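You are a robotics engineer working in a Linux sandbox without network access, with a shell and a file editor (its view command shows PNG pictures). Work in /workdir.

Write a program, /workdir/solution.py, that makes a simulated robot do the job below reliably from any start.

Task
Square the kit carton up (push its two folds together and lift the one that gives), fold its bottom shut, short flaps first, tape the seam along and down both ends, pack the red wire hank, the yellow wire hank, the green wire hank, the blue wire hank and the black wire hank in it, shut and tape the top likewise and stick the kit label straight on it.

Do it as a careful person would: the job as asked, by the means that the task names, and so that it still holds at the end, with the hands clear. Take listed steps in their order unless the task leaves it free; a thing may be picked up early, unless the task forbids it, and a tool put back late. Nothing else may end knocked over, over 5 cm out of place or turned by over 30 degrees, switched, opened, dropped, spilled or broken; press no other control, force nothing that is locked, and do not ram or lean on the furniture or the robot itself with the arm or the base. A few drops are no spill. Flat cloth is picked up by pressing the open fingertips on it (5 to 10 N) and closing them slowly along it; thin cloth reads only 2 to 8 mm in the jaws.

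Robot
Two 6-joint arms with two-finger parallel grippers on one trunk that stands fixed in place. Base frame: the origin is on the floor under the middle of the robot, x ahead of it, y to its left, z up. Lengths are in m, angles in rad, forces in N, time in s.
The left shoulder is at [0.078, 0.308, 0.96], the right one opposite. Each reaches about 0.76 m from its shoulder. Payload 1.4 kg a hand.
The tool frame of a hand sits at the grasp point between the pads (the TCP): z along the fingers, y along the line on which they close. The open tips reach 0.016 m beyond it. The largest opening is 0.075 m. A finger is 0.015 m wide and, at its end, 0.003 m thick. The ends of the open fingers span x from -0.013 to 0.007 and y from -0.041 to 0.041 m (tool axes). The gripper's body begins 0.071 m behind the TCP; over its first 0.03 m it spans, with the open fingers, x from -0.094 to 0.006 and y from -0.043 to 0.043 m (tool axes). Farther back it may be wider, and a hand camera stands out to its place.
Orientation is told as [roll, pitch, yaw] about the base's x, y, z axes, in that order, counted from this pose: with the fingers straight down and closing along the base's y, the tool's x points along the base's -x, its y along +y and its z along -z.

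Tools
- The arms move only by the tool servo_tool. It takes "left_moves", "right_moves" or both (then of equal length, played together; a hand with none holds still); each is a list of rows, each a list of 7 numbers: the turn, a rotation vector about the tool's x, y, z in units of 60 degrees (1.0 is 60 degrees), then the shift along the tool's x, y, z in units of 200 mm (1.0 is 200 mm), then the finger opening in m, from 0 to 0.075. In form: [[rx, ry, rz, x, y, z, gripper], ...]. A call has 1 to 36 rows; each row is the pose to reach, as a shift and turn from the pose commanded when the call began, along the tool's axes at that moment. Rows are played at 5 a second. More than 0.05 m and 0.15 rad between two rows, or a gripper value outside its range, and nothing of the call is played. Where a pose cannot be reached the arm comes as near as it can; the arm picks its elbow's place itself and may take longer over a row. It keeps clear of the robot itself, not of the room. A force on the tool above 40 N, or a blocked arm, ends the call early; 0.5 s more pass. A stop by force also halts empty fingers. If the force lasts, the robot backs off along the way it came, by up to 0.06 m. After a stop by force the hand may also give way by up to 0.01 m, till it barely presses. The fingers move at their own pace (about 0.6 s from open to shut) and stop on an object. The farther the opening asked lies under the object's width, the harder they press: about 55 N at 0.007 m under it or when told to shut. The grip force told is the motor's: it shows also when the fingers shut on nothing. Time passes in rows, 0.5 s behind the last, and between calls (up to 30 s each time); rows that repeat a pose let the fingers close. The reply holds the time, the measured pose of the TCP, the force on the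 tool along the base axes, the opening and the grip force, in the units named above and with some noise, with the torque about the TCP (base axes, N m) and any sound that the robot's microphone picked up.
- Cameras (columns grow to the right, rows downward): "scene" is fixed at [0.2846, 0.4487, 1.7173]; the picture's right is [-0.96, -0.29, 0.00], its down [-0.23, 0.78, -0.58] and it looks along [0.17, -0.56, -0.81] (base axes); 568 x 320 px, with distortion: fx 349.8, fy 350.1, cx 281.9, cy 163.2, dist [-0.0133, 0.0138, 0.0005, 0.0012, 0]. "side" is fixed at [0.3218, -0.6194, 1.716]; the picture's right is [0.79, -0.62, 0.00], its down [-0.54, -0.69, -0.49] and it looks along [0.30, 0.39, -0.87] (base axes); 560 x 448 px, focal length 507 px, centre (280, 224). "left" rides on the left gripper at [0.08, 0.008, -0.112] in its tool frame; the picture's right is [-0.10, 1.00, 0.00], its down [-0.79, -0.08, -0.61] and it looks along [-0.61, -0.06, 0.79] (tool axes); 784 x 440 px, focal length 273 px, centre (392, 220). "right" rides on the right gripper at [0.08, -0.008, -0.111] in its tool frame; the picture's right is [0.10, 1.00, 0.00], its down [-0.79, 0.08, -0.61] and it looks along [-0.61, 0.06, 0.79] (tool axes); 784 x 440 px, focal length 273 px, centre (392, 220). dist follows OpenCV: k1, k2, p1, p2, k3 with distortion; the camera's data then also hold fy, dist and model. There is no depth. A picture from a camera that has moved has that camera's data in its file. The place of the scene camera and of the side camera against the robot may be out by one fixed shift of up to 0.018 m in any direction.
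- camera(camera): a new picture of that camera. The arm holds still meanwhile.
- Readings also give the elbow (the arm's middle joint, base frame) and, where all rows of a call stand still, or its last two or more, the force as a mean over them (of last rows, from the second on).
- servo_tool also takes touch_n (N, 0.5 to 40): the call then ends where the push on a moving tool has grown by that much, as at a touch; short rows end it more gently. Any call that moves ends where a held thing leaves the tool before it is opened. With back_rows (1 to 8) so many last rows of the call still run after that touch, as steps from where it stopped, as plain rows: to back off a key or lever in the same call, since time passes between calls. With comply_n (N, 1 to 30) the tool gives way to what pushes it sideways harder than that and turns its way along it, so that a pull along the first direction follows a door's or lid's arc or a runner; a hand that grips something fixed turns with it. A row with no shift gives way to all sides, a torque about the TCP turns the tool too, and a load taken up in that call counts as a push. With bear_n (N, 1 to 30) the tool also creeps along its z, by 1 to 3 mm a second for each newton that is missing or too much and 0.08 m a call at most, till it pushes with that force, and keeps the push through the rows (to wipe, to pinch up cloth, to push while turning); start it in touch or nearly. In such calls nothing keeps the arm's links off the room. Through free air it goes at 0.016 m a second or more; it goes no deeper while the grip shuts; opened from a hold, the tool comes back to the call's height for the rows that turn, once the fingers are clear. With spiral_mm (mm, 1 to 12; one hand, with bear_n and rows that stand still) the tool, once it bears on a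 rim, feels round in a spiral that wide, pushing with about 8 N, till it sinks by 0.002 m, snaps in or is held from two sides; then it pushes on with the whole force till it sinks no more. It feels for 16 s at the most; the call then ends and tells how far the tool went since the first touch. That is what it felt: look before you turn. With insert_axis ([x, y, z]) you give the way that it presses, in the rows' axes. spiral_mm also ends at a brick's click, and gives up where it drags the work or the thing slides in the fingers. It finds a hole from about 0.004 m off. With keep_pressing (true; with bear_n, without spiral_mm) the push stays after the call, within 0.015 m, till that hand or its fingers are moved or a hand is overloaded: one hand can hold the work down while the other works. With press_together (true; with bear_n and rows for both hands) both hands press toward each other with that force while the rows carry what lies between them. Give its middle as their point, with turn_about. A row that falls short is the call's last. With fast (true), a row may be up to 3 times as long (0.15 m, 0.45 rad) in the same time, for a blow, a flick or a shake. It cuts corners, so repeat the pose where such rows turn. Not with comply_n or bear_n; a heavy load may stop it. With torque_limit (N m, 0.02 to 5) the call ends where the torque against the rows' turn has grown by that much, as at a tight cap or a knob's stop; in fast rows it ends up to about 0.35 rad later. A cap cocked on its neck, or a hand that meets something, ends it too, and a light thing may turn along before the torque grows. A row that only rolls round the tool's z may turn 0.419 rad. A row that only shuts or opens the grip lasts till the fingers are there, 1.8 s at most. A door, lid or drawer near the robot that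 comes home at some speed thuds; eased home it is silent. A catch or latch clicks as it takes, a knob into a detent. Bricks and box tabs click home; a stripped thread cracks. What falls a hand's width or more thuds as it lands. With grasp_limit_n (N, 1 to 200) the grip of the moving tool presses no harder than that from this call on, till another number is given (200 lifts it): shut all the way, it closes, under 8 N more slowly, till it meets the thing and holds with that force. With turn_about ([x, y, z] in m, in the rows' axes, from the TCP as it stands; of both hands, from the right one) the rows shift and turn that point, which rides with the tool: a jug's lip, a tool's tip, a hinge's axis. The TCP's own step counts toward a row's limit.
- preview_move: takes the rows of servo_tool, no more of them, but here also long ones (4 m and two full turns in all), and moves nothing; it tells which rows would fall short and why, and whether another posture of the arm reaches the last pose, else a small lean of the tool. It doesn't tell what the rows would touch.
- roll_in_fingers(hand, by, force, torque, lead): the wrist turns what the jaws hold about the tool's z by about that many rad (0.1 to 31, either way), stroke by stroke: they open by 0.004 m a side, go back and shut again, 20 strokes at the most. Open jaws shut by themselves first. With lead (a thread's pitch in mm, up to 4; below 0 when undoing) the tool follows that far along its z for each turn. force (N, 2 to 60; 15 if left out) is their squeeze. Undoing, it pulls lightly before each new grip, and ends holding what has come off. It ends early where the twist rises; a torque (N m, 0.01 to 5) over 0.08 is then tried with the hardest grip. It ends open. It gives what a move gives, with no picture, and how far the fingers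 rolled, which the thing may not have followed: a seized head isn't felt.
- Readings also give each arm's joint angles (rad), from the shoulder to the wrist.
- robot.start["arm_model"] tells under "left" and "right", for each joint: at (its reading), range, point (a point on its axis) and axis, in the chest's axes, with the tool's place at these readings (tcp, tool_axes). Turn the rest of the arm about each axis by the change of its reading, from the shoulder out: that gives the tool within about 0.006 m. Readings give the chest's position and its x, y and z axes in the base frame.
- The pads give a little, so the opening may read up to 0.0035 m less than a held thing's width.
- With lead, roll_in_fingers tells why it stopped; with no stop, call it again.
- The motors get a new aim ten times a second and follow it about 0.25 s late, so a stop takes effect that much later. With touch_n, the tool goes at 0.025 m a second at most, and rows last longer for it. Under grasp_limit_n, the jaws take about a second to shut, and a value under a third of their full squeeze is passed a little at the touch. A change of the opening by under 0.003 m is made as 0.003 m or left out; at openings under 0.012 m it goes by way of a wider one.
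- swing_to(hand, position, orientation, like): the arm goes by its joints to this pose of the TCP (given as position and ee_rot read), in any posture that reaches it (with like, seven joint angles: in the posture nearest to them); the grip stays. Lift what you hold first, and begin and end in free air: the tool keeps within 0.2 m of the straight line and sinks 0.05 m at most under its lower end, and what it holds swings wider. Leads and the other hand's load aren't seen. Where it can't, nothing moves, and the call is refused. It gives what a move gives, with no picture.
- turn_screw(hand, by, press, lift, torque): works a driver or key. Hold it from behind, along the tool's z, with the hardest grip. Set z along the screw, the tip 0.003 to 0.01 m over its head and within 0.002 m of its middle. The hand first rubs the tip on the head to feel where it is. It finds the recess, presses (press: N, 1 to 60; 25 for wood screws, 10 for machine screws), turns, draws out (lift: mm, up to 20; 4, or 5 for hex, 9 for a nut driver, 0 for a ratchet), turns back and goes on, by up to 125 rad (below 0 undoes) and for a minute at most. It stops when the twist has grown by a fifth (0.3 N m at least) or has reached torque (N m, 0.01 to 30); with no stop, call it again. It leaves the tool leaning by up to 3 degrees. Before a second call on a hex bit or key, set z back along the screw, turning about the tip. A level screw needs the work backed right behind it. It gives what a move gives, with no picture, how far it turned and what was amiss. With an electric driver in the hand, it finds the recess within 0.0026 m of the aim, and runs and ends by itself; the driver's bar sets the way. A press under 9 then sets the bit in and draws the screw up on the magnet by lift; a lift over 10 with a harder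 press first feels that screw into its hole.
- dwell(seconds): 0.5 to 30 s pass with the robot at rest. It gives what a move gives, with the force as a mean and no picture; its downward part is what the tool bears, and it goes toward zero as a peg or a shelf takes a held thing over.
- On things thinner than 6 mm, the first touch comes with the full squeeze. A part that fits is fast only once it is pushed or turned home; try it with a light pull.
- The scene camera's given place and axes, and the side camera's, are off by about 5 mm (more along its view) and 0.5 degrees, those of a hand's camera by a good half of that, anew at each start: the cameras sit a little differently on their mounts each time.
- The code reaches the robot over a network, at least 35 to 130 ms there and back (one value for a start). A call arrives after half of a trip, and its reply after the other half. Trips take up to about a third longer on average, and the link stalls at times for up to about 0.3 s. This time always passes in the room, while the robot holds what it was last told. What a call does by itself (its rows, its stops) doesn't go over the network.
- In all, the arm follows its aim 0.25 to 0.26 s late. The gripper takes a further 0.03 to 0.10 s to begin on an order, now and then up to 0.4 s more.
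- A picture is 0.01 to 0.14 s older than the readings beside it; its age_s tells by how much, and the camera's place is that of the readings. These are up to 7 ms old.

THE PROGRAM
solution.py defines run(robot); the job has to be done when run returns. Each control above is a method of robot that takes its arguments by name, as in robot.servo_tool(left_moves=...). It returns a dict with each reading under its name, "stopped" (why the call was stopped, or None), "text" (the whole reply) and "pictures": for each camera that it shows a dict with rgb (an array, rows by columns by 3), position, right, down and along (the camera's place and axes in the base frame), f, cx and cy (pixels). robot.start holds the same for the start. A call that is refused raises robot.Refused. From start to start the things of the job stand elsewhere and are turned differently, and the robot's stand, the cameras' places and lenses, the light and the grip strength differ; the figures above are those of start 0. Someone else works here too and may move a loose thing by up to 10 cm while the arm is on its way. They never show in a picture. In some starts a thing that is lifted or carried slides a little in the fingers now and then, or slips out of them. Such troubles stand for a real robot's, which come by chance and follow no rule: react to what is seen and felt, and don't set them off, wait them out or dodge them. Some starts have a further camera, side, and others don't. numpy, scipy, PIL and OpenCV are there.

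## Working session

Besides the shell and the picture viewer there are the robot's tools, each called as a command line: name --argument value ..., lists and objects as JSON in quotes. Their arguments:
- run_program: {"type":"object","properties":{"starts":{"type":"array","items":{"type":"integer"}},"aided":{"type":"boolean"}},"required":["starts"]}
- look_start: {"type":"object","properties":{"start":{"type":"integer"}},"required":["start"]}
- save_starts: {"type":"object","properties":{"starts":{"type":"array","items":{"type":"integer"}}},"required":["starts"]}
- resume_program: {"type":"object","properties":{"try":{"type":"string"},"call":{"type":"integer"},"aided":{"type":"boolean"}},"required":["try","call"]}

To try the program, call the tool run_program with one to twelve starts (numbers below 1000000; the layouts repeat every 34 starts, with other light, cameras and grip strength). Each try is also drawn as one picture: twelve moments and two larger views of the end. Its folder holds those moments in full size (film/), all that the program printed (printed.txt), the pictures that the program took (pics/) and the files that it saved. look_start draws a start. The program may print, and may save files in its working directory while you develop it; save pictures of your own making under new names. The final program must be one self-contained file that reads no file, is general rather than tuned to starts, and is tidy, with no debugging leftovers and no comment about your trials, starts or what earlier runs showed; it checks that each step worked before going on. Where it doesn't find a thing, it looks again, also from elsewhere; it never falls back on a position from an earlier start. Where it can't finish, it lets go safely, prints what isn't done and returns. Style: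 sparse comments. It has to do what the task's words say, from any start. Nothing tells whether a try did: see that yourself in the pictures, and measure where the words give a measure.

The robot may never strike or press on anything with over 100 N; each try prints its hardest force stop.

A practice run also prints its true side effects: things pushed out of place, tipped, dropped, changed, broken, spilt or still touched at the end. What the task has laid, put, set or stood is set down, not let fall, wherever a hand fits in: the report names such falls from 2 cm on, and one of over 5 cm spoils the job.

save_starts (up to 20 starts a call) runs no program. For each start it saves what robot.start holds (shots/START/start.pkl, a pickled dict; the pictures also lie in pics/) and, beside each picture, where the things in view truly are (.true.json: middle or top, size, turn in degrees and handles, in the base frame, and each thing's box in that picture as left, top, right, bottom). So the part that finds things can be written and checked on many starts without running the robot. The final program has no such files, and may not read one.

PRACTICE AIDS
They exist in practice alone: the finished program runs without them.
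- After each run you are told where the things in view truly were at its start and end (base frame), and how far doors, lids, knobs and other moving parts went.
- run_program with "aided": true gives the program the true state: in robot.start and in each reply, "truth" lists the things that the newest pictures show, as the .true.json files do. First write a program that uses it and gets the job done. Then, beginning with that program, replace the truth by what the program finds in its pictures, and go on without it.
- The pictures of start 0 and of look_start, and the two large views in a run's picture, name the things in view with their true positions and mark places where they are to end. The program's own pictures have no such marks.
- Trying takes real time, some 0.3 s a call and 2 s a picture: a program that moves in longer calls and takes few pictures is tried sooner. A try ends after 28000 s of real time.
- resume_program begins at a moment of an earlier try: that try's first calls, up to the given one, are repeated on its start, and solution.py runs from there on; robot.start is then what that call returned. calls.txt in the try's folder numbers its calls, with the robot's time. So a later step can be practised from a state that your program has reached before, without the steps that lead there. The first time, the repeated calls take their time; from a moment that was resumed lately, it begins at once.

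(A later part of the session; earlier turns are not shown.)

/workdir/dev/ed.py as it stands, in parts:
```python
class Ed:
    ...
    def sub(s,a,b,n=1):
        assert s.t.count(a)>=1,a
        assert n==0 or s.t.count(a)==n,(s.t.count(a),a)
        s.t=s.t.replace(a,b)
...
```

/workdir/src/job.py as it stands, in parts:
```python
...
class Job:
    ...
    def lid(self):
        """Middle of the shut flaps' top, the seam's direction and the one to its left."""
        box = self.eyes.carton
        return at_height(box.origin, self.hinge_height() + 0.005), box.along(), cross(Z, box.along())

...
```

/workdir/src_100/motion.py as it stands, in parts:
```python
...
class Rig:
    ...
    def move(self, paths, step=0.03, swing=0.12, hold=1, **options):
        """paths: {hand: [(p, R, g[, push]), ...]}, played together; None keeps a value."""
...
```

```bash
cd /workdir; cat src/job.py | sed -n 420,760p
```

```text
        rig.settle(R)
        rig.move({R: [cap(28, 0.02)]}, step=0.02)
        rig.move({R: [cap(32, 0.055), cap(42, 0.058), cap(55, 0.056), cap(70, 0.052), cap(85, 0.046, push=-2 * u),
                      cap(97, push=-2 * u - 5 * Z), cap(99, push=-13 * Z)]}, step=0.02)
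        rig.move({L: [tip(fold - back * u + up * Z, stop) for back, up in ((0.02, 0.015), (0.1, 0.16), (0.2, 0.2))]})
        rig.move({R: [cap(a, lean=lean, push=-f * Z) for a, lean, f in ((110, 25, 9), (120, 15, 6), (130, 3, 3), (138, 3, 3))]}, step=0.02)
        rig.call('dwell', seconds=8)
        rig.move({R: [cap(a, lean=3, push=-3 * Z) for a in (130, 115, 100, 93)] + [cap(90, up=0.05, lean=3)]}, step=0.02)
        self.eyes.carton = Carton('lying', hinge - LONG / 2 * u, heading(u), give=(15, 3, 3))

    def stand_up(self):
        """Take the lying tube by its upper near flap and set it down on its other end."""
        rig, R = self.rig, self.right
        rig.move({R: [(R.p + 0.05 * Z, None, None)]})
        self.locate()
        for _ in range(5):
            tube = self.eyes.carton
            if tube.rest == 'inverted':
                return
            u = tube.along(-Y)
            v = cross(Z, u)

            def pitch(angle):
                return turn(u, -rad(angle)) @ tool_axes(v, x=u)
            back = -0.05 * pitch(30)[:, 2]
            for aside in (0.02, 0, -0.02, -0.04, -0.06):
                grip = tube.origin + aside * u + WIDE / 2 * np.cos(tube.state[3]) * tube.axes[:, 0] - 0.1 * v + 0.158 * Z
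                if min(room(grip + back + up * Z, pitch(angle), 0.05, TRUNK) for up, angle in ((0, 30), (0.08, 60))) > 0.012:
                    break
            if not self.confirm({R: (grip + back + 0.08 * Z, pitch(60), 0.05)}):
                continue
            rig.go(R, grip + back, pitch(30))
            rig.settle(R)
            rig.go(R, grip)
            rig.go(R, g=0, hold=4)
            top = self.bench + vec(0.07, -aside, 0.22)
            hang = turn(Z, -heading(v)) @ pitch(90)
            rig.move({R: [(grip + 0.06 * Z, pitch(45), 0), (top + vec(-0.09, 0, 0.06), hang, 0)]}, hold=2)
            rig.move({R: [(top + vec(-0.035, 0, 0.025), hang, 0), (top, hang, 0)]}, step=0.01)
            rig.go(R, g=0.04, hold=3)
            rig.go(R, top + 0.08 * Z)
            self.locate(Carton('inverted', self.bench, -np.pi / 2), tube)
        raise Failed('the carton cannot be stood up')

    def hinge_height(self):
        return TABLE + HIGH + (FLAP - 0.003 if self.eyes.carton.rest == 'inverted' else 0)

    def finger_on_flap(self, hand, c, across, half, angle, force=0.0, out=0.0, up=0.0):
        inward = -hand.sign * across
        along = Z * np.cos(rad(angle)) + inward * np.sin(rad(angle))
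        normal = inward * np.cos(rad(angle)) - Z * np.sin(rad(angle))
        ahead = cross(across, Z)
        R = tool_axes(leaning(inward, np.interp(angle, (93, 120, 153), (32, 18, 6))) + 0.28 * ahead, x=-ahead)
        p = c - (half + out) * inward + 0.054 * along - 0.005 * normal + up * Z
        if range_from(hand, p) > 0.55:
            R = hand.arm.eased(tip(p, R)[0], R, spare=0.15)
        return tip(p, R, 0, force * normal)

    def way_round(self, start, end):
        """Poses (x, y, heading) from start to end in which the box keeps clear of all else."""
        blocks, options = self.eyes.fixtures() + self.eyes.hank_blocks(), []
        for shift, share in product(sheet((0.08, 0.08), count=5), (0.5, 0, 1)):
            via = start + (end - start) * (0.5, 0.5, share) + shift
            way = np.vstack([np.linspace(start, via, 6), np.linspace(via, end, 6)[1:]])
            free = clearance(np.array([at_height(pose, TABLE) + sheet((0.1, 0.07), pose[2], 9) for pose in way]), blocks).min(1)
            lacks = (short_of(free.min(), min(0.03, free[0], free[-1])) + short_of(via[0], min(self.eyes.front + 0.1, start[0], end[0]))
                     + short_of(0.52, range_from(self.right, via)) * (norm(shift) > 0))
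            options.append((10 * lacks + norm(shift) + 0.02 * abs(share - 0.5), way[1:]))
        return min(options, key=lambda o: o[0])[1]

    def shove_box(self, place, seam):
        """Slide the box between two fingertips, as its long flaps lie too low for a grip."""
        rig, (c, ahead, _) = self.rig, self.lid()
        if not self.confirm({h: at_wall(h, c + 0.08 * Z, ahead, 0.06) for h in self.hands}):
            return
        c, ahead, _ = self.lid()
        turning = wrap(heading(seam) - heading(ahead), np.pi)
        start, end, turned = c - 0.03 * Z, at_height(place, c[2] - 0.03), turn(Z, turning) @ ahead
        rig.move({h: [at_wall(h, start, ahead, 0.02)] for h in self.hands})
        rig.settle(*self.hands)
        rig.move({h: [at_wall(h, start, ahead), at_wall(h, start, ahead, 0, 5), at_wall(h, end, turned, 0, 5)] for h in self.hands}, step=0.006, hold=2)
        rig.move({h: [at_wall(h, end, turned, 0, 1), at_wall(h, end, turned, 0.025), at_wall(h, end + 0.11 * Z, turned, 0.06)] for h in self.hands}, step=0.015)
        self.eyes.carton.state[:3] = *place[:2], self.eyes.carton.state[2] + turning
        self.locate()

    def carry_box(self, place, seam, exactly=False):
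        """Carry the open box by a long flap till it stands at that place, its seam that way."""
        rig, eyes, L, R = self.rig, self.eyes, self.left, self.right

        def on_flap(middle, along, up=0.0, g=None):
            bent = turn(along, -eyes.carton.bend(cross(eyes.carton.along(seam + az(rad(70))), Z)))
            return at_height(middle, self.hinge_height() + up) + (WIDE / 2 + 0.002) * cross(along, Z) + 0.056 * bent @ Z, bent @ facing(along, 20), g

        def as_found(*args):
            return on_flap(eyes.carton.origin, eyes.carton.along(seam + az(rad(70))), *args)
        for _ in range(7):
            way = place - eyes.carton.origin
            off = norm(way), abs(wrap(eyes.carton.state[2] - heading(seam), np.pi))
            if np.less(off, (0.014, 0.08) if exactly else (0.035, 0.28)).all():
                return
            if eyes.carton.state[[5, 7]].max() > rad(25):
                self.shove_box(place, seam)
                continue
            if not self.confirm({L: (vec(0.36, 0.15, 1.02), None, None), R: as_found(0.06, 0.05)}, self.hinge_height() + 0.11):
                continue
            rig.move({R: [as_found(0.04), as_found()]})
            rig.go(R, g=0, hold=4)
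            start = np.r_[eyes.carton.origin[:2], heading(seam) + wrap(heading(eyes.carton.along(seam + az(rad(70)))) - heading(seam))]
            poses = self.way_round(start, np.r_[(place + 0.005 * unit(way))[:2], heading(seam)])
            rig.move({R: [as_found(0.008)] + [on_flap(pose, az(pose[2]), 0.008) for pose in poses]})
            rig.settle(R)
            rig.go(R, R.p - 0.008 * Z)
            rig.go(R, g=0.04, hold=3)
            rig.go(R, R.p + 0.06 * Z)
            eyes.carton.state[:3] = *place[:2], heading(seam)
            self.locate()
        raise Failed('the box cannot be set in its place')

    def fold_pair(self, long, most, place, seam):
        """Fold two opposite flaps in, one with each hand."""
        rig, eyes = self.rig, self.eyes

        def across():
            return cross(Z, eyes.carton.along()) if long else eyes.carton.along(Y)

        def on(hand, *args, **more):
            c = at_height(eyes.carton.origin, self.hinge_height() + BOARD * long)
            return self.finger_on_flap(hand, c, across(), (WIDE if long else LONG) / 2, *args, **more)
        for _ in range(4):
            self.carry_box(place, seam, exactly=long)
            if self.confirm({h: on(h, 0, out=0.04, up=0.08) for h in self.hands}, self.hinge_height() + 0.12):
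                break
        rig.move({h: [on(h, 0, out=0.03, up=0.07)] for h in self.hands})
        left_to_do = self.hands
        for _ in range(4):
            rest = {h: np.degrees(eyes.carton.bend(h.sign * across())) for h in left_to_do}
            going = [h for h in left_to_do if rest[h] > max(rest.values()) - 25]
            rig.move({h: [on(h, 0, out=0.02), on(h, max(rest[h] - 10, 0), out=0.02)] for h in going})
            rig.settle(*going)
            for sweep in np.linspace(1 / 16, 1, 16).reshape(4, 4):
                if going:
                    rig.move({h: [on(h, rest[h] + k * (most - rest[h]), min(k * most / 3, 7.5 if long else 5)) for k in sweep]
                              for h in going}, step=0.012)
                    stalled = [h for h in going if max((h.p - h.pos) @ unit(h.push[:3]), h.pos[2] - h.p[2]) > 0.022]
                    going = [h for h in going if h not in stalled]
                    if stalled:
                        rig.move({h: [on(h, 0, out=0.02, up=0.01)] for h in stalled}, step=0.015)
            left_to_do = [h for h in left_to_do if h not in going]
            if not left_to_do:
                return on
            for h in going:
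                eyes.carton.state[eyes.carton.flap(h.sign * across())] = rad(most)
            eyes.see_carton(eyes.carton)
        rig.move({h: [on(h, 0, out=0.02, up=0.02), on(h, 0, out=0.04, up=0.08)] for h in self.hands}, step=0.015)

    def fold_short(self):
        """Fold the short flaps so far in that they spring back to level."""
        rig, eyes = self.rig, self.eyes
        place, seam = (self.berth, -self.left.arm.outward(self.berth)) if eyes.carton.sealed else (self.bench, Y)
        for _ in range(3):
            on = self.fold_pair(False, 157, place, seam)
            if on:
                rig.call('dwell', seconds=5)
                rig.move({h: [on(h, 125), on(h, 100), on(h, 70, up=0.04)] for h in self.hands}, step=0.012)
            folded = copy(eyes.carton)
            folded.state[[4, 6]] = rad(87)
            self.overlook(folded.origin, 0.27)
            self.locate(folded, eyes.carton)
            if eyes.carton.state[[4, 6]].min() > rad(76):
                return
        raise Failed('the short flaps do not stay folded')

    def lid(self):
        """Middle of the shut flaps' top, the seam's direction and the one to its left."""
        box = self.eyes.carton
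        return at_height(box.origin, self.hinge_height() + 0.005), box.along(), cross(Z, box.along())

    def bar(self, across, up=0.0, force=0.0, along=-0.06, lean=62):
        """The shut left fingers, laid from the left onto the top of the box."""
        c, s, w = self.lid()
        slant = np.interp(self.spot[0], (0.42, 0.465), (-0.1, 0.3))
        return tip(c + along * s + across * w + (up + 0.003) * Z, tool_axes(leaning(-w, lean) + slant * s, x=-s), 0, -force * Z)

    def hold_down(self, ahead=0.0):
        self.rig.go(self.left, push=self.left.firmly(ahead * self.lid()[1] - Z))

    def fold_long(self):
        """Shut the long flaps and leave the left fingers lying across both."""
        rig, eyes, L, R = self.rig, self.eyes, self.left, self.right
        for _ in range(3):
            if self.fold_pair(True, 92, self.spot, seam_at(R, self.spot, eyes.carton.sealed)):
                w, shut = self.lid()[2], copy(eyes.carton)
                rig.move({L: [self.bar(0.025, 0.008, 2, -0.005, 40), self.bar(0.02, 0.008, 2), self.bar(-0.015, 0.007, 2), self.bar(-0.015, 0, 3)]}, step=0.015)
                self.hold_down()
                rig.move({R: [(R.p + 0.04 * Z - 0.03 * w, None, None), (R.p + 0.1 * Z - 0.12 * w, None, OPEN)]})
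                shut.state[4:] = np.pi / 2
                if eyes.see_carton(shut, most=0.35) and eyes.carton.state[4:].min() > rad(78):
                    return
                self.let_go_of_lid()
            self.sprung_open()
            if eyes.carton.state[[4, 6]].min() < rad(84) and eyes.carton.state[[5, 7]].max() < rad(25):
                self.fold_short()
        raise Failed('the long flaps cannot be shut')

    def let_go_of_lid(self):
        L = self.left
        self.rig.move({L: [(L.p + 0.025 * Z, None, None), self.bar(0.18, 0.12, lean=35)]})

    def sprung_open(self):
        """Find the box again after its long flaps were let go."""
        shapes = [copy(self.eyes.carton) for _ in range(4)]
        for shape, angles in zip(shapes, product((45, 10), (45, 10))):
            shape.state[[5, 7]] = rad(angles)
        self.overlook(shapes[0].origin, 0.27)
        if not self.eyes.find_carton(shapes):
            self.locate(*shapes)

    def gun_pose(self, gun, up=0.0):
        return gun.origin + gun.axes @ GRIP + up * Z, gun.axes @ on_handle()

    def has_gun(self):
        return 0.016 < self.right.opening < 0.028

    def take_gun(self):
        """Grip it by its handle and bring it over the box; lay it back and grip anew if it slides in the fingers."""
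        rig, eyes, R = self.rig, self.eyes, self.right
        for attempt in range(8):
            gun = eyes.gun
            rig.travel({R: [(*self.gun_pose(gun, 0.13), OPEN)]})
            rig.settle(R)
            if not eyes.see_fixture('gun', eyes.find_gun):
                rig.travel({R: [self.gaze(R, gun.origin + 0.05 * (attempt % 3 - 1) * Y, 0.33)]})
                eyes.see_fixture('gun', eyes.find_gun)
                continue
            print('gun moved', eyes.gun.state - gun.state)
            if gun.gap(eyes.gun) > 0.02:
                continue
            if not self.gun_rest or not self.gun_fell and self.gun_rest.gap(eyes.gun) > 0.035:
                self.gun_rest = eyes.gun
            rig.go(R, *self.gun_pose(eyes.gun, 0.06))
            rig.settle(R)
            rig.go(R, *self.gun_pose(eyes.gun), step=0.015)
            rig.go(R, g=0, hold=3)
            if self.has_gun():
                butt, self.gun_fell = eyes.butt(), False
                ahead, _, up = (R.pos - eyes.gun.origin) @ eyes.gun.axes
                grip, lean = vec(ahead, GRIP[1], up + 0.0035), np.degrees(np.arcsin(R.rot[:, 2] @ eyes.gun.axes[:, 0]))
                # jaws that come down askew turn the gun part of the way toward their own lean
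                lean -= 0.4 * short_of(3, np.degrees(np.arcsin(abs(R.rot[2, 1]))))
                self.gun_hand, self.to_roller = on_handle(lean), ROLLER - grip
                R.weight = 4.5, self.gun_hand.T @ (vec(-0.005, -0.01, 0.026) - grip)
                rig.go(R, R.p + 0.2 * Z)
                rig.travel({R: [self.roller_pose(0.13, 0.02, 28)]})
                slid = eyes.butt() - butt
                print('slid', slid, grip, lean)
                if self.has_gun() and np.less(np.abs(slid), (32, 18)).all():
                    self.gun_hand = on_handle(lean + slid[0] / 8)
                    return
                self.put_gun_back()
            else:
                rig.go(R, g=OPEN, hold=3)
                rig.go(R, R.p + 0.1 * Z)
        raise Failed('the tape gun cannot be gripped')

    def put_gun_back(self):
        rig, R = self.rig, self.right
        p, rot = self.gun_pose(self.gun_rest)
        rig.travel({R: [(p + 0.24 * Z, rot, None), (p + 0.12 * Z, rot, None)]})
        if self.has_gun():
            rig.go(R, p + 0.02 * Z)
            rig.settle(R)
            rig.go(R, p - 0.002 * Z, step=0.005)
        R.weight, self.gun_fell = None, not self.has_gun()
        if not self.gun_fell:
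            rig.go(R, p, hold=2)
            rig.go(R, g=0.06, hold=3)
        rig.go(R, p + 0.12 * Z, g=0.06)

    def roller_pose(self, along, up, tilt, down=0, ahead=0, aside=0.0):
        """Waypoint with the gun's roller on the seam, pressing down and ahead with these forces."""
        c, s, w = self.lid()
        e1, e2 = leaning(s, tilt), leaning(s, tilt + 90)
        G, force = np.column_stack([e1, e2, cross(e1, e2)]), ahead * s - down * Z
        lever = G @ self.to_roller
        return c + along * s + (aside + self.trim - roller_drift(along)) * w + (0.012 + up) * Z - lever, G @ self.gun_hand, None, np.r_[force, cross(lever, force)]

    def roller(self):
        """Where the roller is, in the terms of roller_pose: along, aside and up."""
        c, s, w = self.lid()
        p = np.array([s, w, Z]) @ (self.right.pos + self.right.rot @ self.gun_hand.T @ self.to_roller - c)
        return p + vec(0, roller_drift(p[0]), -0.012)

    def roll(self, *poses, **options):
        """Move the roller through these poses and steer it back toward the seam; gives what was heard."""
        self.rig.heard = ''
        self.rig.move({self.right: [self.roller_pose(*pose) for pose in poses]}, **{'step': 0.008, **options})
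        print('roller', self.roller())
        self.trim = np.clip(self.trim - 0.5 * self.roller()[1], -0.012, 0.012)
        return self.rig.heard

    def tape_far_half(self, push):
        """Stick the end on the far wall, roll up it and onto the seam. True if tape is heard to run off there."""
        rig, box, L, R, s = self.rig, self.eyes.carton, self.left, self.right, self.lid()[1]
        self.trim = 0
        rig.move({R: [self.roller_pose(0.13, -0.066, 17)]}, step=0.02)
        rig.settle(R)
        self.hold_down(0.35)
        self.roll((0.112, -0.066, 17), (0.112, -0.066, 17, 0, -push, -0.004), step=0.006, hold=3)
        self.roll((0.112, -0.03, 20, -1.5, -push))
        box.state[:2] += np.clip(self.roller()[0] - 0.112, -0.05, 0) * s[:2]
        held = L.pos
        self.roll((0.112, -0.018, 21, -2), (0.115, 0.012, 25), (0.096, 0.012, 25))
        self.trim = 0
        heard = self.roll((0.094, 0.003, 25, 3), (0.09, 0, 25, 7, 0, 0.002))
        if self.roller()[2] < -0.012:
            return False
        heard += self.roll((0.07, 0, 26, 7, -2), (0.045, 0, 29, 7, -2), (0.042, 0, 29, 7, 0))
        box.state[:2] += (L.pos - held) @ s * s[:2]
        return 'rip' in heard

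    def tape_near_half(self, push):
        """Make way with the left hand, roll on and down the near wall, and tip the blade in."""
        rig, L, R = self.rig, self.left, self.right
        rig.move({L: [self.bar(-0.015, 0.022), self.bar(0.05, 0.022), self.bar(0.05, 0.004), self.bar(0.05, 0, 3)]}, step=0.015)
        self.hold_down()
        self.roll((0.01, 0, 33, 7, -2))
        self.roll((-0.03, 0, 39, 7, -2))
        self.roll((-0.075, 0, 46, 7, -2))
        edge = -0.125
        self.roll((-0.095, 0, 49, 4, -2), (edge, 0.002, 50, 0, -1.5))
        while self.roller()[0] > -0.124 and edge > -0.15:
            edge -= 0.007
            self.roll((edge, 0.002, 50, 0, -1.5))
        rig.move({L: [self.bar(0.05, 0.02), self.bar(0, 0.02, along=-0.02), self.bar(0, 0.004, along=-0.02), self.bar(0, 0, 3, -0.02)]}, step=0.015)
        self.hold_down(-0.3)
        self.trim = 0
        self.roll((edge + 0.003, -0.022, 50, 2, -1), (-0.112, -0.026, 50, 2, 1, 0.003), (-0.112, -0.028, 50, 1, push - 1, 0.008))
        for up in (-0.046, -0.068):
            self.roll((-0.112, up, 50, 2, push, 0.008))
        for tilt in (38, 33, 28):
            if 'snap' in self.roll((-0.112, -0.068, tilt, 0, push - 1, -0.006), swing=0.04, hold=2):
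```

```bash
cd /workdir; cat src/job.py | sed -n 760,1090p
```

```text
            if 'snap' in self.roll((-0.112, -0.068, tilt, 0, push - 1, -0.006), swing=0.04, hold=2):
                break
        rig.move({R: [self.roller_pose(-0.135, -0.062, 38), self.roller_pose(-0.135, 0.03, 30)]}, step=0.02)
        self.let_go_of_lid()

    def tail_tint(self, view, end):
        """How much redder that end wall is under the seam than beside it."""
        c, s, w = self.lid()
        wall = np.array([[c + 0.1 * end * s + b * w - d * Z for d in np.linspace(0.015, 0.033, 12)] for b in np.linspace(-0.05, 0.05, 41)])
        redness = view.sample(view.redness, view.project(wall)).mean(1)
        print('tail', redness[16:25].mean() - np.percentile(redness, 25))
        return redness[16:25].mean() - np.percentile(redness, 25)

    def seam_taped(self):
        """True if the lid is shut and tape shows all along the seam."""
        eyes, (L, R), (c, s, w) = self.eyes, self.hands, self.lid()
        self.fly({R: (c - 0.17 * s - 0.04 * w + 0.1 * Z, facing(s, 10), OPEN), L: self.gaze(L, c + 0.06 * w)}, c[2] + 0.08)
        if not eyes.see_carton(eyes.carton):
            return False
        c, s, w = self.lid()
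        seam = np.array([c + a * s + b * w for a in np.linspace(-0.09, 0.09, 19) for b in (-0.008, 0.008)])
        covered = np.any([view.shows('tape', seam) for view in eyes.views.values()], 0).mean()
        print('cover', covered)
        return covered > 0.9

    def ends_taped(self):
        """True if the tape also shows down both end walls."""
        rig, eyes, (L, R), (c, s, w) = self.rig, self.eyes, self.hands, self.lid()
        if self.tail_tint(eyes.views['right'], -1) < 0.14:
            return False
        sidelong = tool_axes(leaning(turn(Z, rad(67)) @ s, 74), x=s) @ turn(Z, rad(28))
        above = c + 0.07 * s - 0.04 * w + 0.13 * Z, sidelong, 0
        rig.travel({L: [self.home(L)], R: [above, (c + 0.18 * s + 0.075 * Z, sidelong, 0)]}, hold=2)
        view = eyes.look('right')[0]
        rig.travel({R: [above, self.home(R)]})
        return self.tail_tint(view, 1) > 0.05

    def seal(self):
        rig, eyes, L, R = self.rig, self.eyes, self.left, self.right
        shut = False
        for push in (6, 6.5, 7, 7, 7):
            self.take_gun()
            if self.tape_far_half(push):
                self.tape_near_half(push)
                self.put_gun_back()
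                if self.seam_taped():
                    shut = True
                    if self.ends_taped():
                        return
            else:
                self.roll((self.roller()[0] + 0.005, 0.04, 28), step=0.02)
                self.put_gun_back()
                if eyes.see_carton(eyes.carton, most=0.35) and norm(eyes.carton.origin - self.spot) < 0.025:
                    continue
                self.let_go_of_lid()
            if shut:
                self.overlook(eyes.carton.origin, 0.27)
                self.locate()
                self.carry_box(self.spot, seam_at(R, self.spot, eyes.carton.sealed), exactly=True)
                self.fly({L: self.bar(-0.015, 0.06), R: self.home(R)}, self.hinge_height() + 0.08)
                rig.move({L: [self.bar(-0.015, 0.005), self.bar(-0.015, 0, 3)]}, step=0.015)
                self.hold_down()
            else:
                self.sprung_open()
                self.fold_long()
        raise Failed('the tape does not lie as it should')

    def tip_over(self):
        """Hang the box between two fingertips, so that it swings onto its far end wall, and set it down."""
        rig, eyes = self.rig, self.eyes

        def through(*steps, **options):
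            rig.move({h: [at_wall(h, middle, ahead, *more) for middle, *more in steps] for h in self.hands}, **options)
        for _ in range(5):
            if eyes.carton.rest == 'on end':
                return
            c, ahead, across = self.lid()
            if not self.confirm({h: at_wall(h, c - 0.06 * ahead + 0.05 * Z, ahead, 0.06) for h in self.hands}):
                continue
            c, ahead, across = self.lid()
            start = at_height(c, TABLE + 0.102) - 0.06 * ahead
            end = at_height(c, TABLE + 0.158) + max(-0.025, eyes.front + 0.1 - c[0]) * ahead
            through((start, 0.02))
            rig.settle(*self.hands)
            through((start,), (start, 0, 8), step=0.006, hold=2)
            through((start + 0.05 * Z + 0.015 * ahead, 0, 8), (start + 0.09 * Z + 0.025 * ahead, 0, 8),
                    (start + 0.122 * Z + 0.025 * ahead, 0, 8), (end + 0.06 * Z + 0.015 * ahead, 0, 8), step=0.012, hold=3)
            through((end + 0.02 * Z + 0.015 * ahead, 0, 8), (end, 0, 8), step=0.008)
            through((end, 0, 1), (end, 0.025), (end + 0.09 * Z, 0.06), step=0.015)
            self.locate(Carton('on end', end, heading(across), sealed=True, give=(2, 4, 4)), eyes.carton)
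        raise Failed('the box cannot be turned over')

    def set_upright(self):
        """Take the box that lies on its end wall by the upper flap and stand it on its bottom."""
        rig, L, R = self.rig, self.left, self.right
        for _ in range(5):
            box = self.eyes.carton
            if box.rest == 'upright':
                return
            u, v = -box.axes.T[:2]

            def pitch(angle):
                return turn(u, -rad(angle)) @ tool_axes(v * np.cos(rad(10)) - u * np.sin(rad(10)), x=u)
            grip = at_height(box.origin, TABLE + 0.205) + 0.01 * u - 0.097 * v
            back = -0.05 * pitch(25)[:, 2]
            if not self.confirm({L: (vec(0.36, 0.15, 1.02), DOWN, None), R: (grip + back + 0.06 * u + 0.04 * Z, pitch(40), 0.05)}):
                continue
            rig.go(R, grip + back, pitch(25))
            rig.settle(R)
            rig.go(R, grip)
            rig.go(R, g=0, hold=4)
            out = L.arm.outward(self.berth)
            top = at_height(self.berth, TABLE + 0.147) + 0.102 * out
            hang = turn(Z, heading(out) - heading(v)) @ pitch(90)
            rig.move({R: [(grip + 0.05 * Z + 0.03 * v, pitch(45), 0), (grip + 0.04 * Z + 0.08 * v, pitch(80), 0), (top + 0.08 * Z, hang, 0)]})
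            rig.go(R, top, step=0.01)
            rig.go(R, g=0.04, hold=3)
            rig.go(R, top + 0.08 * Z)
            self.locate(Carton('upright', self.berth, heading(out), sealed=True, give=(2, 6, 6)), box)
        raise Failed('the box cannot be stood on its bottom')

    def put_in(self, along, across, height):
        """Lower the held hank into the box, the hand's camera astride a long flap. False if it was lost on the way."""
        rig, L, box = self.rig, self.left, self.eyes.carton
        side = np.sign(across) * cross(Z, box.along(box.origin - L.arm.base))
        self.over(L, box.origin, tool_axes(leaning(box.along(box.origin - L.arm.base), 20), x=side), None, 1.0)
        self.eyes.see_carton(box)
        box = self.eyes.carton
        if L.opening < THINNEST:
            return False
        out = box.along(box.origin - L.arm.base)
        side = np.sign(across) * cross(Z, out)
        slot = at_height(box.origin, TABLE + height) + along * out + abs(across) * side
        for lean in range(12 * (along > 0), 36, 2):
            R = tool_axes(leaning(out, lean) + (0.03 if abs(across) > 0.03 else -0.18) * side, x=side)
            if L.arm.ik(*tip(slot, R)[:2])[1] > 0.05:
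                break
        entry = np.clip(0.09 * np.tan(rad(lean)) - along, -0.01, 0.025) * out
        way = [tip(at_height(slot, TABLE + z) + k * entry - back * side, R)
               for z, k, back in ((0.19, 1, 0.025), (0.14, 1, 0.022), (0.095, 1, 0.003), (0.06, 1, 0), (height, 0, 0))]
        rig.move({L: way[:1]}, step=0.015)
        rig.move({L: way[1:]}, step=0.012)
        held = L.opening > THINNEST
        rig.go(L, g=min(L.opening + 0.012, OPEN), hold=2)
        rig.move({L: way[3::-1]}, step=0.02)
        return held

    def shows_in_box(self, colour):
        L, box = self.left, self.eyes.carton
        self.rig.move({L: [(at_height(L.p, max(L.p[2], SAFE)), None, OPEN), (at_height(box.origin - 0.025 * L.R[:, 0], SAFE), None, None)]})
        floor = box.origin + sheet((0.085, 0.055), box.state[2], 41) + 0.025 * Z
        view = self.eyes.look('left')[0]
        print('in box', colour, [round(100 * view.shows(c, floor).mean()) for c in COLOURS])
        return view.shows(colour, floor).mean() > 0.02

    def pack(self):
        eyes, L, R = self.eyes, self.left, self.right
        for colour, slot in zip(COLOURS, SLOTS):
            for _ in range(5):
                self.carry_box(self.berth, -L.arm.outward(self.berth))
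                watch = self.gaze(R, eyes.carton.origin - 0.14 * Y + 0.08 * Z, 0.3)
                if norm(R.p - watch[0]) > 0.03:
                    self.fly({R: watch})
                if self.take_hank(colour, SAFE) is R:
                    self.park(R, colour, [block(p, SAFE, radius=0.125) for p in (eyes.carton.origin, self.spot)], SAFE)
                    continue
                held = self.put_in(*slot)
                if self.shows_in_box(colour) and (held or not eyes.see_hank(colour, eyes.fix)):
                    break
                self.find_hank(colour, L)
            else:
                raise Failed(f'the {colour} hank cannot be put in')
            del eyes.hanks[colour]

    def label_pose(self, hold, up, slope, g=0.0):
        """Waypoint of the hand that lays the label on the flap at its side, the label's far end first."""
        hand, roll, skew = hold
        c, s, w = self.lid()
        toward, hanging = turn(Z, rad(skew)) @ s, 0.08 * turn(w, rad(slope + 2)) @ s
        ahead = min(-up / hanging[2], 1) ** 2 * (0.08 * s - hanging * LEVEL) - 0.035 * s
        return tip(c + 0.032 * hand.sign * w + ahead + up * Z, turn(w, rad(slope)) @ tool_axes(toward, x=roll * cross(Z, toward)), g, None, -roll)

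    def label_grip(self):
        """The least awkward pinch at the label's end: how awkward, the hand with its roll and skew, and its pose."""
        label, lid = self.eyes.label, self.lid()[0][2]
        end = at_height(label.origin, LABEL_Z) - 0.034 * label.axes[:, 0]
        blocks, points, options = self.eyes.carton.blocks() + label.blocks()[:1], hand_points(0.026), []
        points = points[(points[:, 2] < -0.02) & (points[:, 2] > -0.15)]
        for hand, roll, pitch, skew in product(self.hands, (1, -1), (15, 25, 35, 45, 55), (-45, -30, -15, 0, 15, 30)):
            toward = turn(Z, rad(skew)) @ label.axes[:, 0]
            p, R = tip(end, tool_axes(leaning(toward, 90 - pitch), x=roll * cross(Z, toward)))[:2]
            laying = [self.label_pose((hand, roll, skew), *how)[:2] for how in ((0.017, 44), (0.1, 40), (0.012, 80))]
            margin = min(hand.arm.ik(*pose)[1] for pose in [(p, R), (p - 0.03 * R[:, 2], R), (p + 0.06 * Z, R), *laying])
            room = min(clearance(p + points @ R.T, blocks).min(), (laying[0][0] + points @ laying[0][1].T)[:, 2].min() - lid + 0.01)
            options.append((pitch + 0.8 * abs(skew) + 300 * short_of(margin, 0.15) + 3000 * short_of(room, 0.016), (hand, roll, skew), end, R))
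        return min(options, key=lambda o: o[0])

    def make_room(self):
        """Shove the box aside if it keeps the hands from the label."""
        eyes, box, seam = self.eyes, self.eyes.carton, seam_at(self.right, self.spot, True)
        options = [(self.label_grip()[0] - 21, box.origin, box.along())]
        for place in self.spot + np.array([(0, 0, 0), (0, -0.05, 0), (-0.04, 0.05, 0)]):
            if place[0] > eyes.front + 0.09 and clearance(place + sheet((0.1, 0.07), heading(seam)), eyes.fixtures()).min() > 0.015:
                eyes.carton = copy(box)
                eyes.carton.state[:3] = *place[:2], heading(seam)
                options.append((self.label_grip()[0], place, seam))
        eyes.carton = box
        print('grip', [round(o[0]) for o in options])
        self.carry_box(*min(options, key=lambda o: o[0])[1:], exactly=True)

    def see_label(self):
        """Look at the feeder and the box: True if the label is on the feeder."""
        eyes, L, R = self.eyes, self.left, self.right
        self.fly({L: self.gaze(L, at_height(eyes.label.origin, LABEL_Z) + 0.05 * Y), R: self.gaze(R, self.lid()[0] - 0.05 * Y)})
        return eyes.see_fixture('label', eyes.find_label)

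    def take_label(self):
        rig, eyes = self.rig, self.eyes
        for _ in range(5):
            label, (_, hold, end, R) = eyes.label, self.label_grip()
            hand, other = hold[0], self.hands[hold[0] is self.left]
            print(hand.side, hold[1:], np.degrees(np.arcsin(-R[2, 2])))
            self.fly({other: self.gaze(other, max(self.lid()[0], end, key=lambda p: p[1] * other.sign) + 0.28 * other.sign * Y)})
            self.fly({hand: tip(end - 0.03 * R[:, 2] + 0.12 * Z, R, 0.026)})
            rig.move({hand: [tip(end - 0.03 * R[:, 2] + 0.05 * Z, R)]}, step=0.02)
            rig.settle(hand)
            if not eyes.see_fixture('label', eyes.find_label):
                self.see_label()
            elif label.gap(eyes.label) < 0.015:
                break
        else:
            raise Failed('the label is not to be seen on the feeder')
        print('label moved', eyes.label.state - label.state)
        end, R = end + eyes.label.origin - label.origin, turn(Z, eyes.label.state[2] - label.state[2]) @ R
        rig.move({hand: [tip(end - 0.03 * R[:, 2], R)]}, step=0.015)
        rig.settle(hand)
        rig.move({hand: [tip(end, R)]}, step=0.008)
        rig.go(hand, g=0, hold=3)
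        rig.move({hand: [tip(end + up * Z + ahead * R[:, 2] * LEVEL, R) for up, ahead in ((0.02, 0.003), (0.05, 0.01), (0.11, 0))]}, step=0.008)
        self.hold = hold

    def lay_label(self):
        """Lay it down; the open fingers, tipped steeply, peel off its glue."""
        rig, hold = self.rig, self.hold
        hand = hold[0]
        rig.travel({hand: [self.label_pose(hold, 0.11, 40)]})
        self.eyes.see_carton(self.eyes.carton)
        rig.move({hand: [self.label_pose(hold, up, 40) for up in (0.11, 0.07)]}, step=0.015)
        rig.settle(hand)
        rig.move({hand: [self.label_pose(hold, up, slope) for up, slope in ((0.05, 40), (0.04, 40), (0.028, 42), (0.016, 44))]}, step=0.006)
        rig.move({hand: [self.label_pose(hold, up, slope, 0.016) for up, slope in ((0.016, 44), (0.014, 60), (0.009, 80))]}, step=0.003)
        back = -0.02 * self.lid()[1]
        rig.move({hand: [(hand.p + 0.02 * Z + back / 2, None, None), (hand.p + 0.08 * Z + back, None, None)]}, step=0.008)

    def label_on_lid(self):
        self.overlook(self.eyes.carton.origin, 0.25)
        self.locate()
        c, s, w = self.lid()
        views, label = self.eyes.look(), Label(*(c + 0.032 * self.hold[0].sign * w)[:2], heading(s))
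        label.height = c[2]
        return label if self.eyes.borne_out(label.search(views, step=0.012).refine(views), views) else None

    def rub_label(self, label):
        rig, R, (s, w) = self.rig, self.right, label.axes.T[:2]

        def on(along, across, up=0.0, force=0.0):
            return tip(at_height(label.origin, label.height + 0.002 + up) + along * s + across * w, facing(s, 12), 0, -force * Z)
        self.fly({self.left: self.home(self.left), R: on(0, 0, 0.05)})
        strokes = (0, 0), (0.04, 0), (0.04, 0.018), (-0.04, 0.018), (-0.04, -0.018), (0.04, -0.018), (0.03, 0), (-0.04, 0)
        rig.move({R: [on(0, 0, 0.01), on(0, 0)] + [on(*p, 0, 6) for p in strokes] + [on(-0.04, 0, 0.01), on(-0.04, 0, 0.06)]}, step=0.008)

    def stick_label(self):
        for _ in range(4):
            if self.see_label():
                self.locate()
                self.make_room()
                self.take_label()
            if self.hold:
                self.lay_label()
                label = self.label_on_lid()
                if label:
                    self.rub_label(label)
                    label = self.label_on_lid() or label
                    skew = abs(wrap(label.state[2] - self.eyes.carton.state[2], np.pi))
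                    print('skew', np.degrees(skew))
                    if skew > rad(10):
                        raise Failed('the label sits askew')
                    return
        raise Failed('the label is not on the box')

    def finish(self):
        self.fly({h: self.home(h) for h in self.hands})

    def let_go(self):
        """Put down what the hands hold and draw them clear."""
        if self.right.weight:
            self.put_gun_back()
        for hand in self.hands:
            if hand.g == 0 and hand.opening > THINNEST:
                self.rig.go(hand, at_height(hand.p, TABLE + 0.025), step=0.01, touch_n=8)
            self.rig.go(hand, g=max(hand.g, min(hand.opening + 0.02, OPEN)), hold=3)
        self.finish()


STEPS = (('find the things', Job.survey, Job.plan),
         ('square the carton up', Job.clear_hanks, Job.square_up, Job.stand_up),
         ('fold its bottom shut', Job.fold_short, Job.fold_long),
         ('tape its bottom', Job.seal),
         ('pack the hanks', Job.tip_over, Job.set_upright, Job.pack),
         ('fold its top shut', Job.fold_short, Job.fold_long),
         ('tape its top', Job.seal),
         ('stick the label on', Job.stick_label, Job.finish))


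def run(robot):
    job = Job(Rig(robot))
    for k, (_, *actions) in enumerate(STEPS):
        try:
            for action in actions:
                action(job)
        except (Failed, robot.Refused) as trouble:
            print(f'Stopped, as {trouble}. Not done:', ', '.join(step[0] for step in STEPS[k:]))
            with suppress(Failed, robot.Refused):
                job.let_go()
            return
    print('The kit is packed, taped and labelled.')
```

```bash
cd /workdir/dev; cat mk.sh; cat ed.py; python - <<'E'
from ed import Ed
with Ed('job.py') as e:
    e.sub("((0.05, 40), (0.04, 40), (0.028, 42), (0.016, 44))]}, step=0.006)", "((0.05, 40), (0.04, 40), (0.028, 42), (0.014, 44))]}, step=0.006)")
    e.sub("((0.016, 44), (0.014, 60), (0.009, 80))]}, step=0.003)", "((0.014, 44), (0.012, 60), (0.008, 80))]}, step=0.003)")
    e.sub("""        back = -0.02 * self.lid()[1]
        rig.move({hand: [(hand.p + 0.02 * Z + back / 2, None, None), (hand.p + 0.08 * Z + back, None, None)]}, step=0.008)
""", """        s = self.lid()[1]
        rig.move({hand: [(hand.p + up * Z - back * s, None, None) for up, back in ((0.014, 0.012), (0.03, 0.02), (0.08, 0.022))]}, step=0.008)
""")
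E
cd /workdir; cat src/motion.py
```

```text
#!/bin/bash
# mk.sh RUN CALL "steps" [-]  (RUN = s: from the start); extra code on stdin if the last arg is -
cd /workdir
{ echo "import sys; sys.path.insert(0,'/workdir/dev')"; echo "from harness import *"
  [ "${@: -1}" = - ] && cat
  echo "def run(robot):"
  if [ "$1" = s ]; then echo "    play(robot,[$2])"; else echo "    play(robot,[$3],ck=('$1',$2))"; fi; } > solution.py
python -c "import solution" && python -m pyflakes src/job.py 2>/dev/null | grep -v "import \*\|may be undefined"; true
class Ed:
    def __init__(s,p): s.p='/workdir/src/'+p; s.t=open(s.p).read()
    def __enter__(s): return s
    def __exit__(s,e,*a):
        if e is None: open(s.p,'w').write(s.t)
    def sub(s,a,b,n=1):
        assert s.t.count(a)>=1,a
        assert n==0 or s.t.count(a)==n,(s.t.count(a),a)
        s.t=s.t.replace(a,b)
    def span(s,a,b,new):
        i=s.t.index(a); j=s.t.index(b,i+1) if b else len(s.t); s.t=s.t[:i]+new+s.t[j:]
from kin import *

DRY_FRICTION = vec(0.006, -0.004, 0.019, 0.020, 0.0175, 0.017)
LOAD_FRICTION = vec(0, 0.08, 0, 0.09, 0.07, 0)
BIAS = vec(0, -0.001, -0.004, 0, 0, 0)
STIFFNESS = vec(80, 80, 80, 10, 10, 10)
OPEN, LONGEST_LEAD = 0.075, 0.062


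class Hand:
    """One arm: its goal (p, R, g), the joint command that makes up for friction and load, and the readings."""

    def __init__(self, side, reply):
        self.side, self.sign = side, SIDES[side]
        self.told, self.arm = Arm(side), Arm(side)
        self.g, self.weight = OPEN, None
        self.read(reply)
        self.resync()
        self.exact = True

    def read(self, reply):
        s = self.side
        self.q = self.told.ik(vec(*reply[s + '_position']), from_rpy(reply[s + '_ee_rot']))[0]
        self.pos, self.rot = self.arm.tcp(self.q)
        self.force = vec(*reply.get(s + '_mean force', reply[s + '_wrist_force']))
        self.opening = reply[s + '_opening']

    def resync(self, command=None):
        """After a stop, the robot's command is the pose at which it stopped."""
        self.p, self.R = self.pos, self.rot
        self.goal, self.command = self.q, self.q if command is None else command
        self.slack, self.push = np.zeros((2, 6))
        self.exact = False

    def calibrate(self, errors):
        self.arm = Arm(self.side, errors)
        self.p, self.R = self.arm.tcp(self.goal)
        self.pos, self.rot = self.arm.tcp(self.q)

    def friction(self, q):
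        """How far each joint stays behind its command."""
        return DRY_FRICTION + LOAD_FRICTION * np.abs(levers(q)) * (1.2 if self.weight else 1)

    def sag(self, q, push=np.zeros(6)):
        """Joint offsets that carry what the hand holds and give a push at the TCP."""
        if self.weight:
            newtons, centre = self.weight
            push = push + np.r_[newtons * Z, cross(self.arm.tcp(q)[1] @ centre, newtons * Z)]
        return self.arm.jacobian(q).T @ push / STIFFNESS + BIAS

    def firmly(self, direction):
        """The hardest push that way at which the arm does not count as blocked."""
        J = self.arm.jacobian(self.goal)[:3]
        return direction * LONGEST_LEAD / norm(J @ (J.T @ direction / STIFFNESS))


def blend(a, b, t):
    return a[0] + (b[0] - a[0]) * t, a[1] @ exp_rot(log_rot(a[1].T @ b[1]) * t), b[2], a[3] + (b[3] - a[3]) * t


def steps_between(a, b, step, swing):
    return max(norm(b[0] - a[0]) / step, norm(log_rot(a[1].T @ b[1])) / swing)


class Rig:
    def __init__(self, robot):
        self.robot = robot
        self.left, self.right = self.hands = Hand('left', robot.start), Hand('right', robot.start)
        self.heard = ''

    def call(self, name, **args):
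        reply = getattr(self.robot, name)(**args)
        if 'left_position' in reply:
            self.left.read(reply)
            self.right.read(reply)
        self.heard += str(reply.get('heard', ''))
        return reply

    def play(self, plans, **options):
        """plans: {hand: [(joint command, opening), ...]}. True if all of it was played."""
        rows = {h: [] for h in plans}
        last = {h: h.command for h in plans}
        for i in range(len(next(iter(plans.values())))):
            aim = {h: np.clip(plan[i][0], Q_LOW + 0.01, Q_HIGH - 0.01) for h, plan in plans.items()}
            n = int(max(steps_between(h.told.tcp(last[h]), h.told.tcp(aim[h]), 0.046, 0.14) for h in plans)) + 1
            for h in plans:
                rows[h] += [(last[h] + (aim[h] - last[h]) * (k + 1) / n, plans[h][i][1]) for k in range(n)]
            last = aim
        total = len(next(iter(rows.values())))
        size = int(np.ceil(total / np.ceil(total / 36)))
        for first in range(0, total, size):
            moves = {}
            for h in plans:
                p0, R0 = h.told.tcp(h.command)
                poses = [(*h.told.tcp(q), g) for q, g in rows[h][first:first + size]]
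                moves[h.side + '_moves'] = [np.r_[log_rot(R0.T @ R) * 3 / np.pi, R0.T @ (p - p0) * 5, g].tolist()
                                            for p, R, g in poses]
            idle = {h: h.q for h in self.hands if h not in plans}
            reply = self.call('servo_tool', **moves, **options)
            for h in plans:
                h.command, h.g = rows[h][first:first + size][-1]
            if reply['stopped']:
                for h in self.hands:
                    h.resync(idle.get(h))
                return False
            if 'out of reach' in reply['text']:
                for h in plans:
                    h.resync()
                    self.swing(h, h.pos, h.rot)
                return False
        return True

    def move(self, paths, step=0.03, swing=0.12, hold=1, **options):
        """paths: {hand: [(p, R, g[, push]), ...]}, played together; None keeps a value."""
        poses = {h: [(h.p, h.R, h.g, h.push)] for h in paths}
        for i in range(max(map(len, paths.values()))):
            legs = {}
            for h, path in paths.items():
                a = poses[h][-1]
                b = path[i] if i < len(path) else a
                push = np.r_[b[3], np.zeros(6)][:6] if len(b) > 3 and b[3] is not None else np.zeros(6)
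                legs[h] = a, (*(old if new is None else new for old, new in zip(a[:3], b)), push)
            n = max(1, int(np.ceil(max(steps_between(a, b, step, swing) for a, b in legs.values()) - 1e-6)))
            for h, (a, b) in legs.items():
                poses[h] += [blend(a, b, (k + 1) / n) for k in range(n)]
        poses = {h: [(p, h.arm.eased(p, R), *rest) for p, R, *rest in v[1:]] for h, v in poses.items()}
        solved = {h: [h.arm.ik(*pose[:2]) for pose in v] for h, v in poses.items()}
        for h, v in solved.items():
            worst = int(np.argmin([margin for q, margin in v]))
            if v[worst][1] < -0.03:
                raise Failed(f'the {h.side} hand cannot reach {poses[h][worst][0].round(3)} {v[worst][0].round(2)}')
        plans = {h: [] for h in paths}
        for h, v in solved.items():
            for (q, margin), (p, R, g, push) in zip(v, poses[h]):
                friction = h.friction(q)
                h.slack = np.clip(h.slack + 6 * (q - h.goal), -friction, friction)
                h.goal, h.p, h.R, h.push = q, p, R, push
                plans[h].append((q + h.slack + h.sag(q, push), g))
            plans[h] += plans[h][-1:] * hold
        return self.play(plans, **options)

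    def travel(self, paths, **options):
        """Like move, but by the joints from waypoint to waypoint, which keeps them within their ranges."""
        dense = {h: [] for h in paths}
        last = {h: (h.p, h.R) for h in paths}
        for i in range(max(map(len, paths.values()))):
            legs = {}
            for h, path in paths.items():
                p, R, g = path[min(i, len(path) - 1)][:3]
                p, R = last[h][0] if p is None else p, last[h][1] if R is None else R
                legs[h] = h.arm.ik(*last[h])[0], h.arm.ik(p, h.arm.eased(p, R))[0], g
                last[h] = h.arm.tcp(legs[h][1])
            n = int(max(max(steps_between(h.arm.tcp(a), last[h], 0.034, 0.11), np.abs(b - a).max() / 0.2)
                        for h, (a, b, g) in legs.items())) + 1
            for h, (a, b, g) in legs.items():
                dense[h] += [(*h.arm.tcp(a + (b - a) * (k + 1) / n), g) for k in range(n)]
        done = self.move(dense, step=0.045, swing=0.14, **options)
        for h in paths:
            if not h.exact:
                self.swing(h, h.p, h.R)
        return done

    def go(self, hand, p=None, R=None, g=None, push=None, **options):
        return self.move({hand: [(p, R, g, push)]}, **options)

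    def settle(self, *hands, tol=0.003, tries=2):
        """In free air, correct the command till the readings meet the goal."""
        for h in hands:
            if not h.exact:
                self.swing(h, h.p, h.R)
        for _ in range(tries):
            plans = {}
            for h in hands:
                if steps_between((h.pos, h.rot), (h.p, h.R), tol, 8 * tol) > 1:
                    miss, friction = h.goal - h.q, 0.9 * h.friction(h.goal)
                    lag = h.command - h.q - h.sag(h.goal)
                    h.slack = np.where(miss > 0.003, np.maximum(lag, friction),
                                       np.where(miss < -0.003, np.minimum(lag, -friction), h.slack))
                    plans[h] = [(h.goal + h.slack + h.sag(h.goal), h.g)] * 2
            if not plans:
                return
            self.play(plans)

    def swing(self, hand, p, R):
        q = hand.arm.ik(p, R)[0]
        position, axes = hand.told.tcp(q)
        try:
            reply = self.call('swing_to', hand=hand.side, position=position.tolist(), orientation=to_rpy(axes).tolist())
        except self.robot.Refused:
            return
        hand.resync()
        if not reply['stopped']:
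            hand.p, hand.R, hand.goal, hand.command, hand.exact = p, R, q, q, True
```

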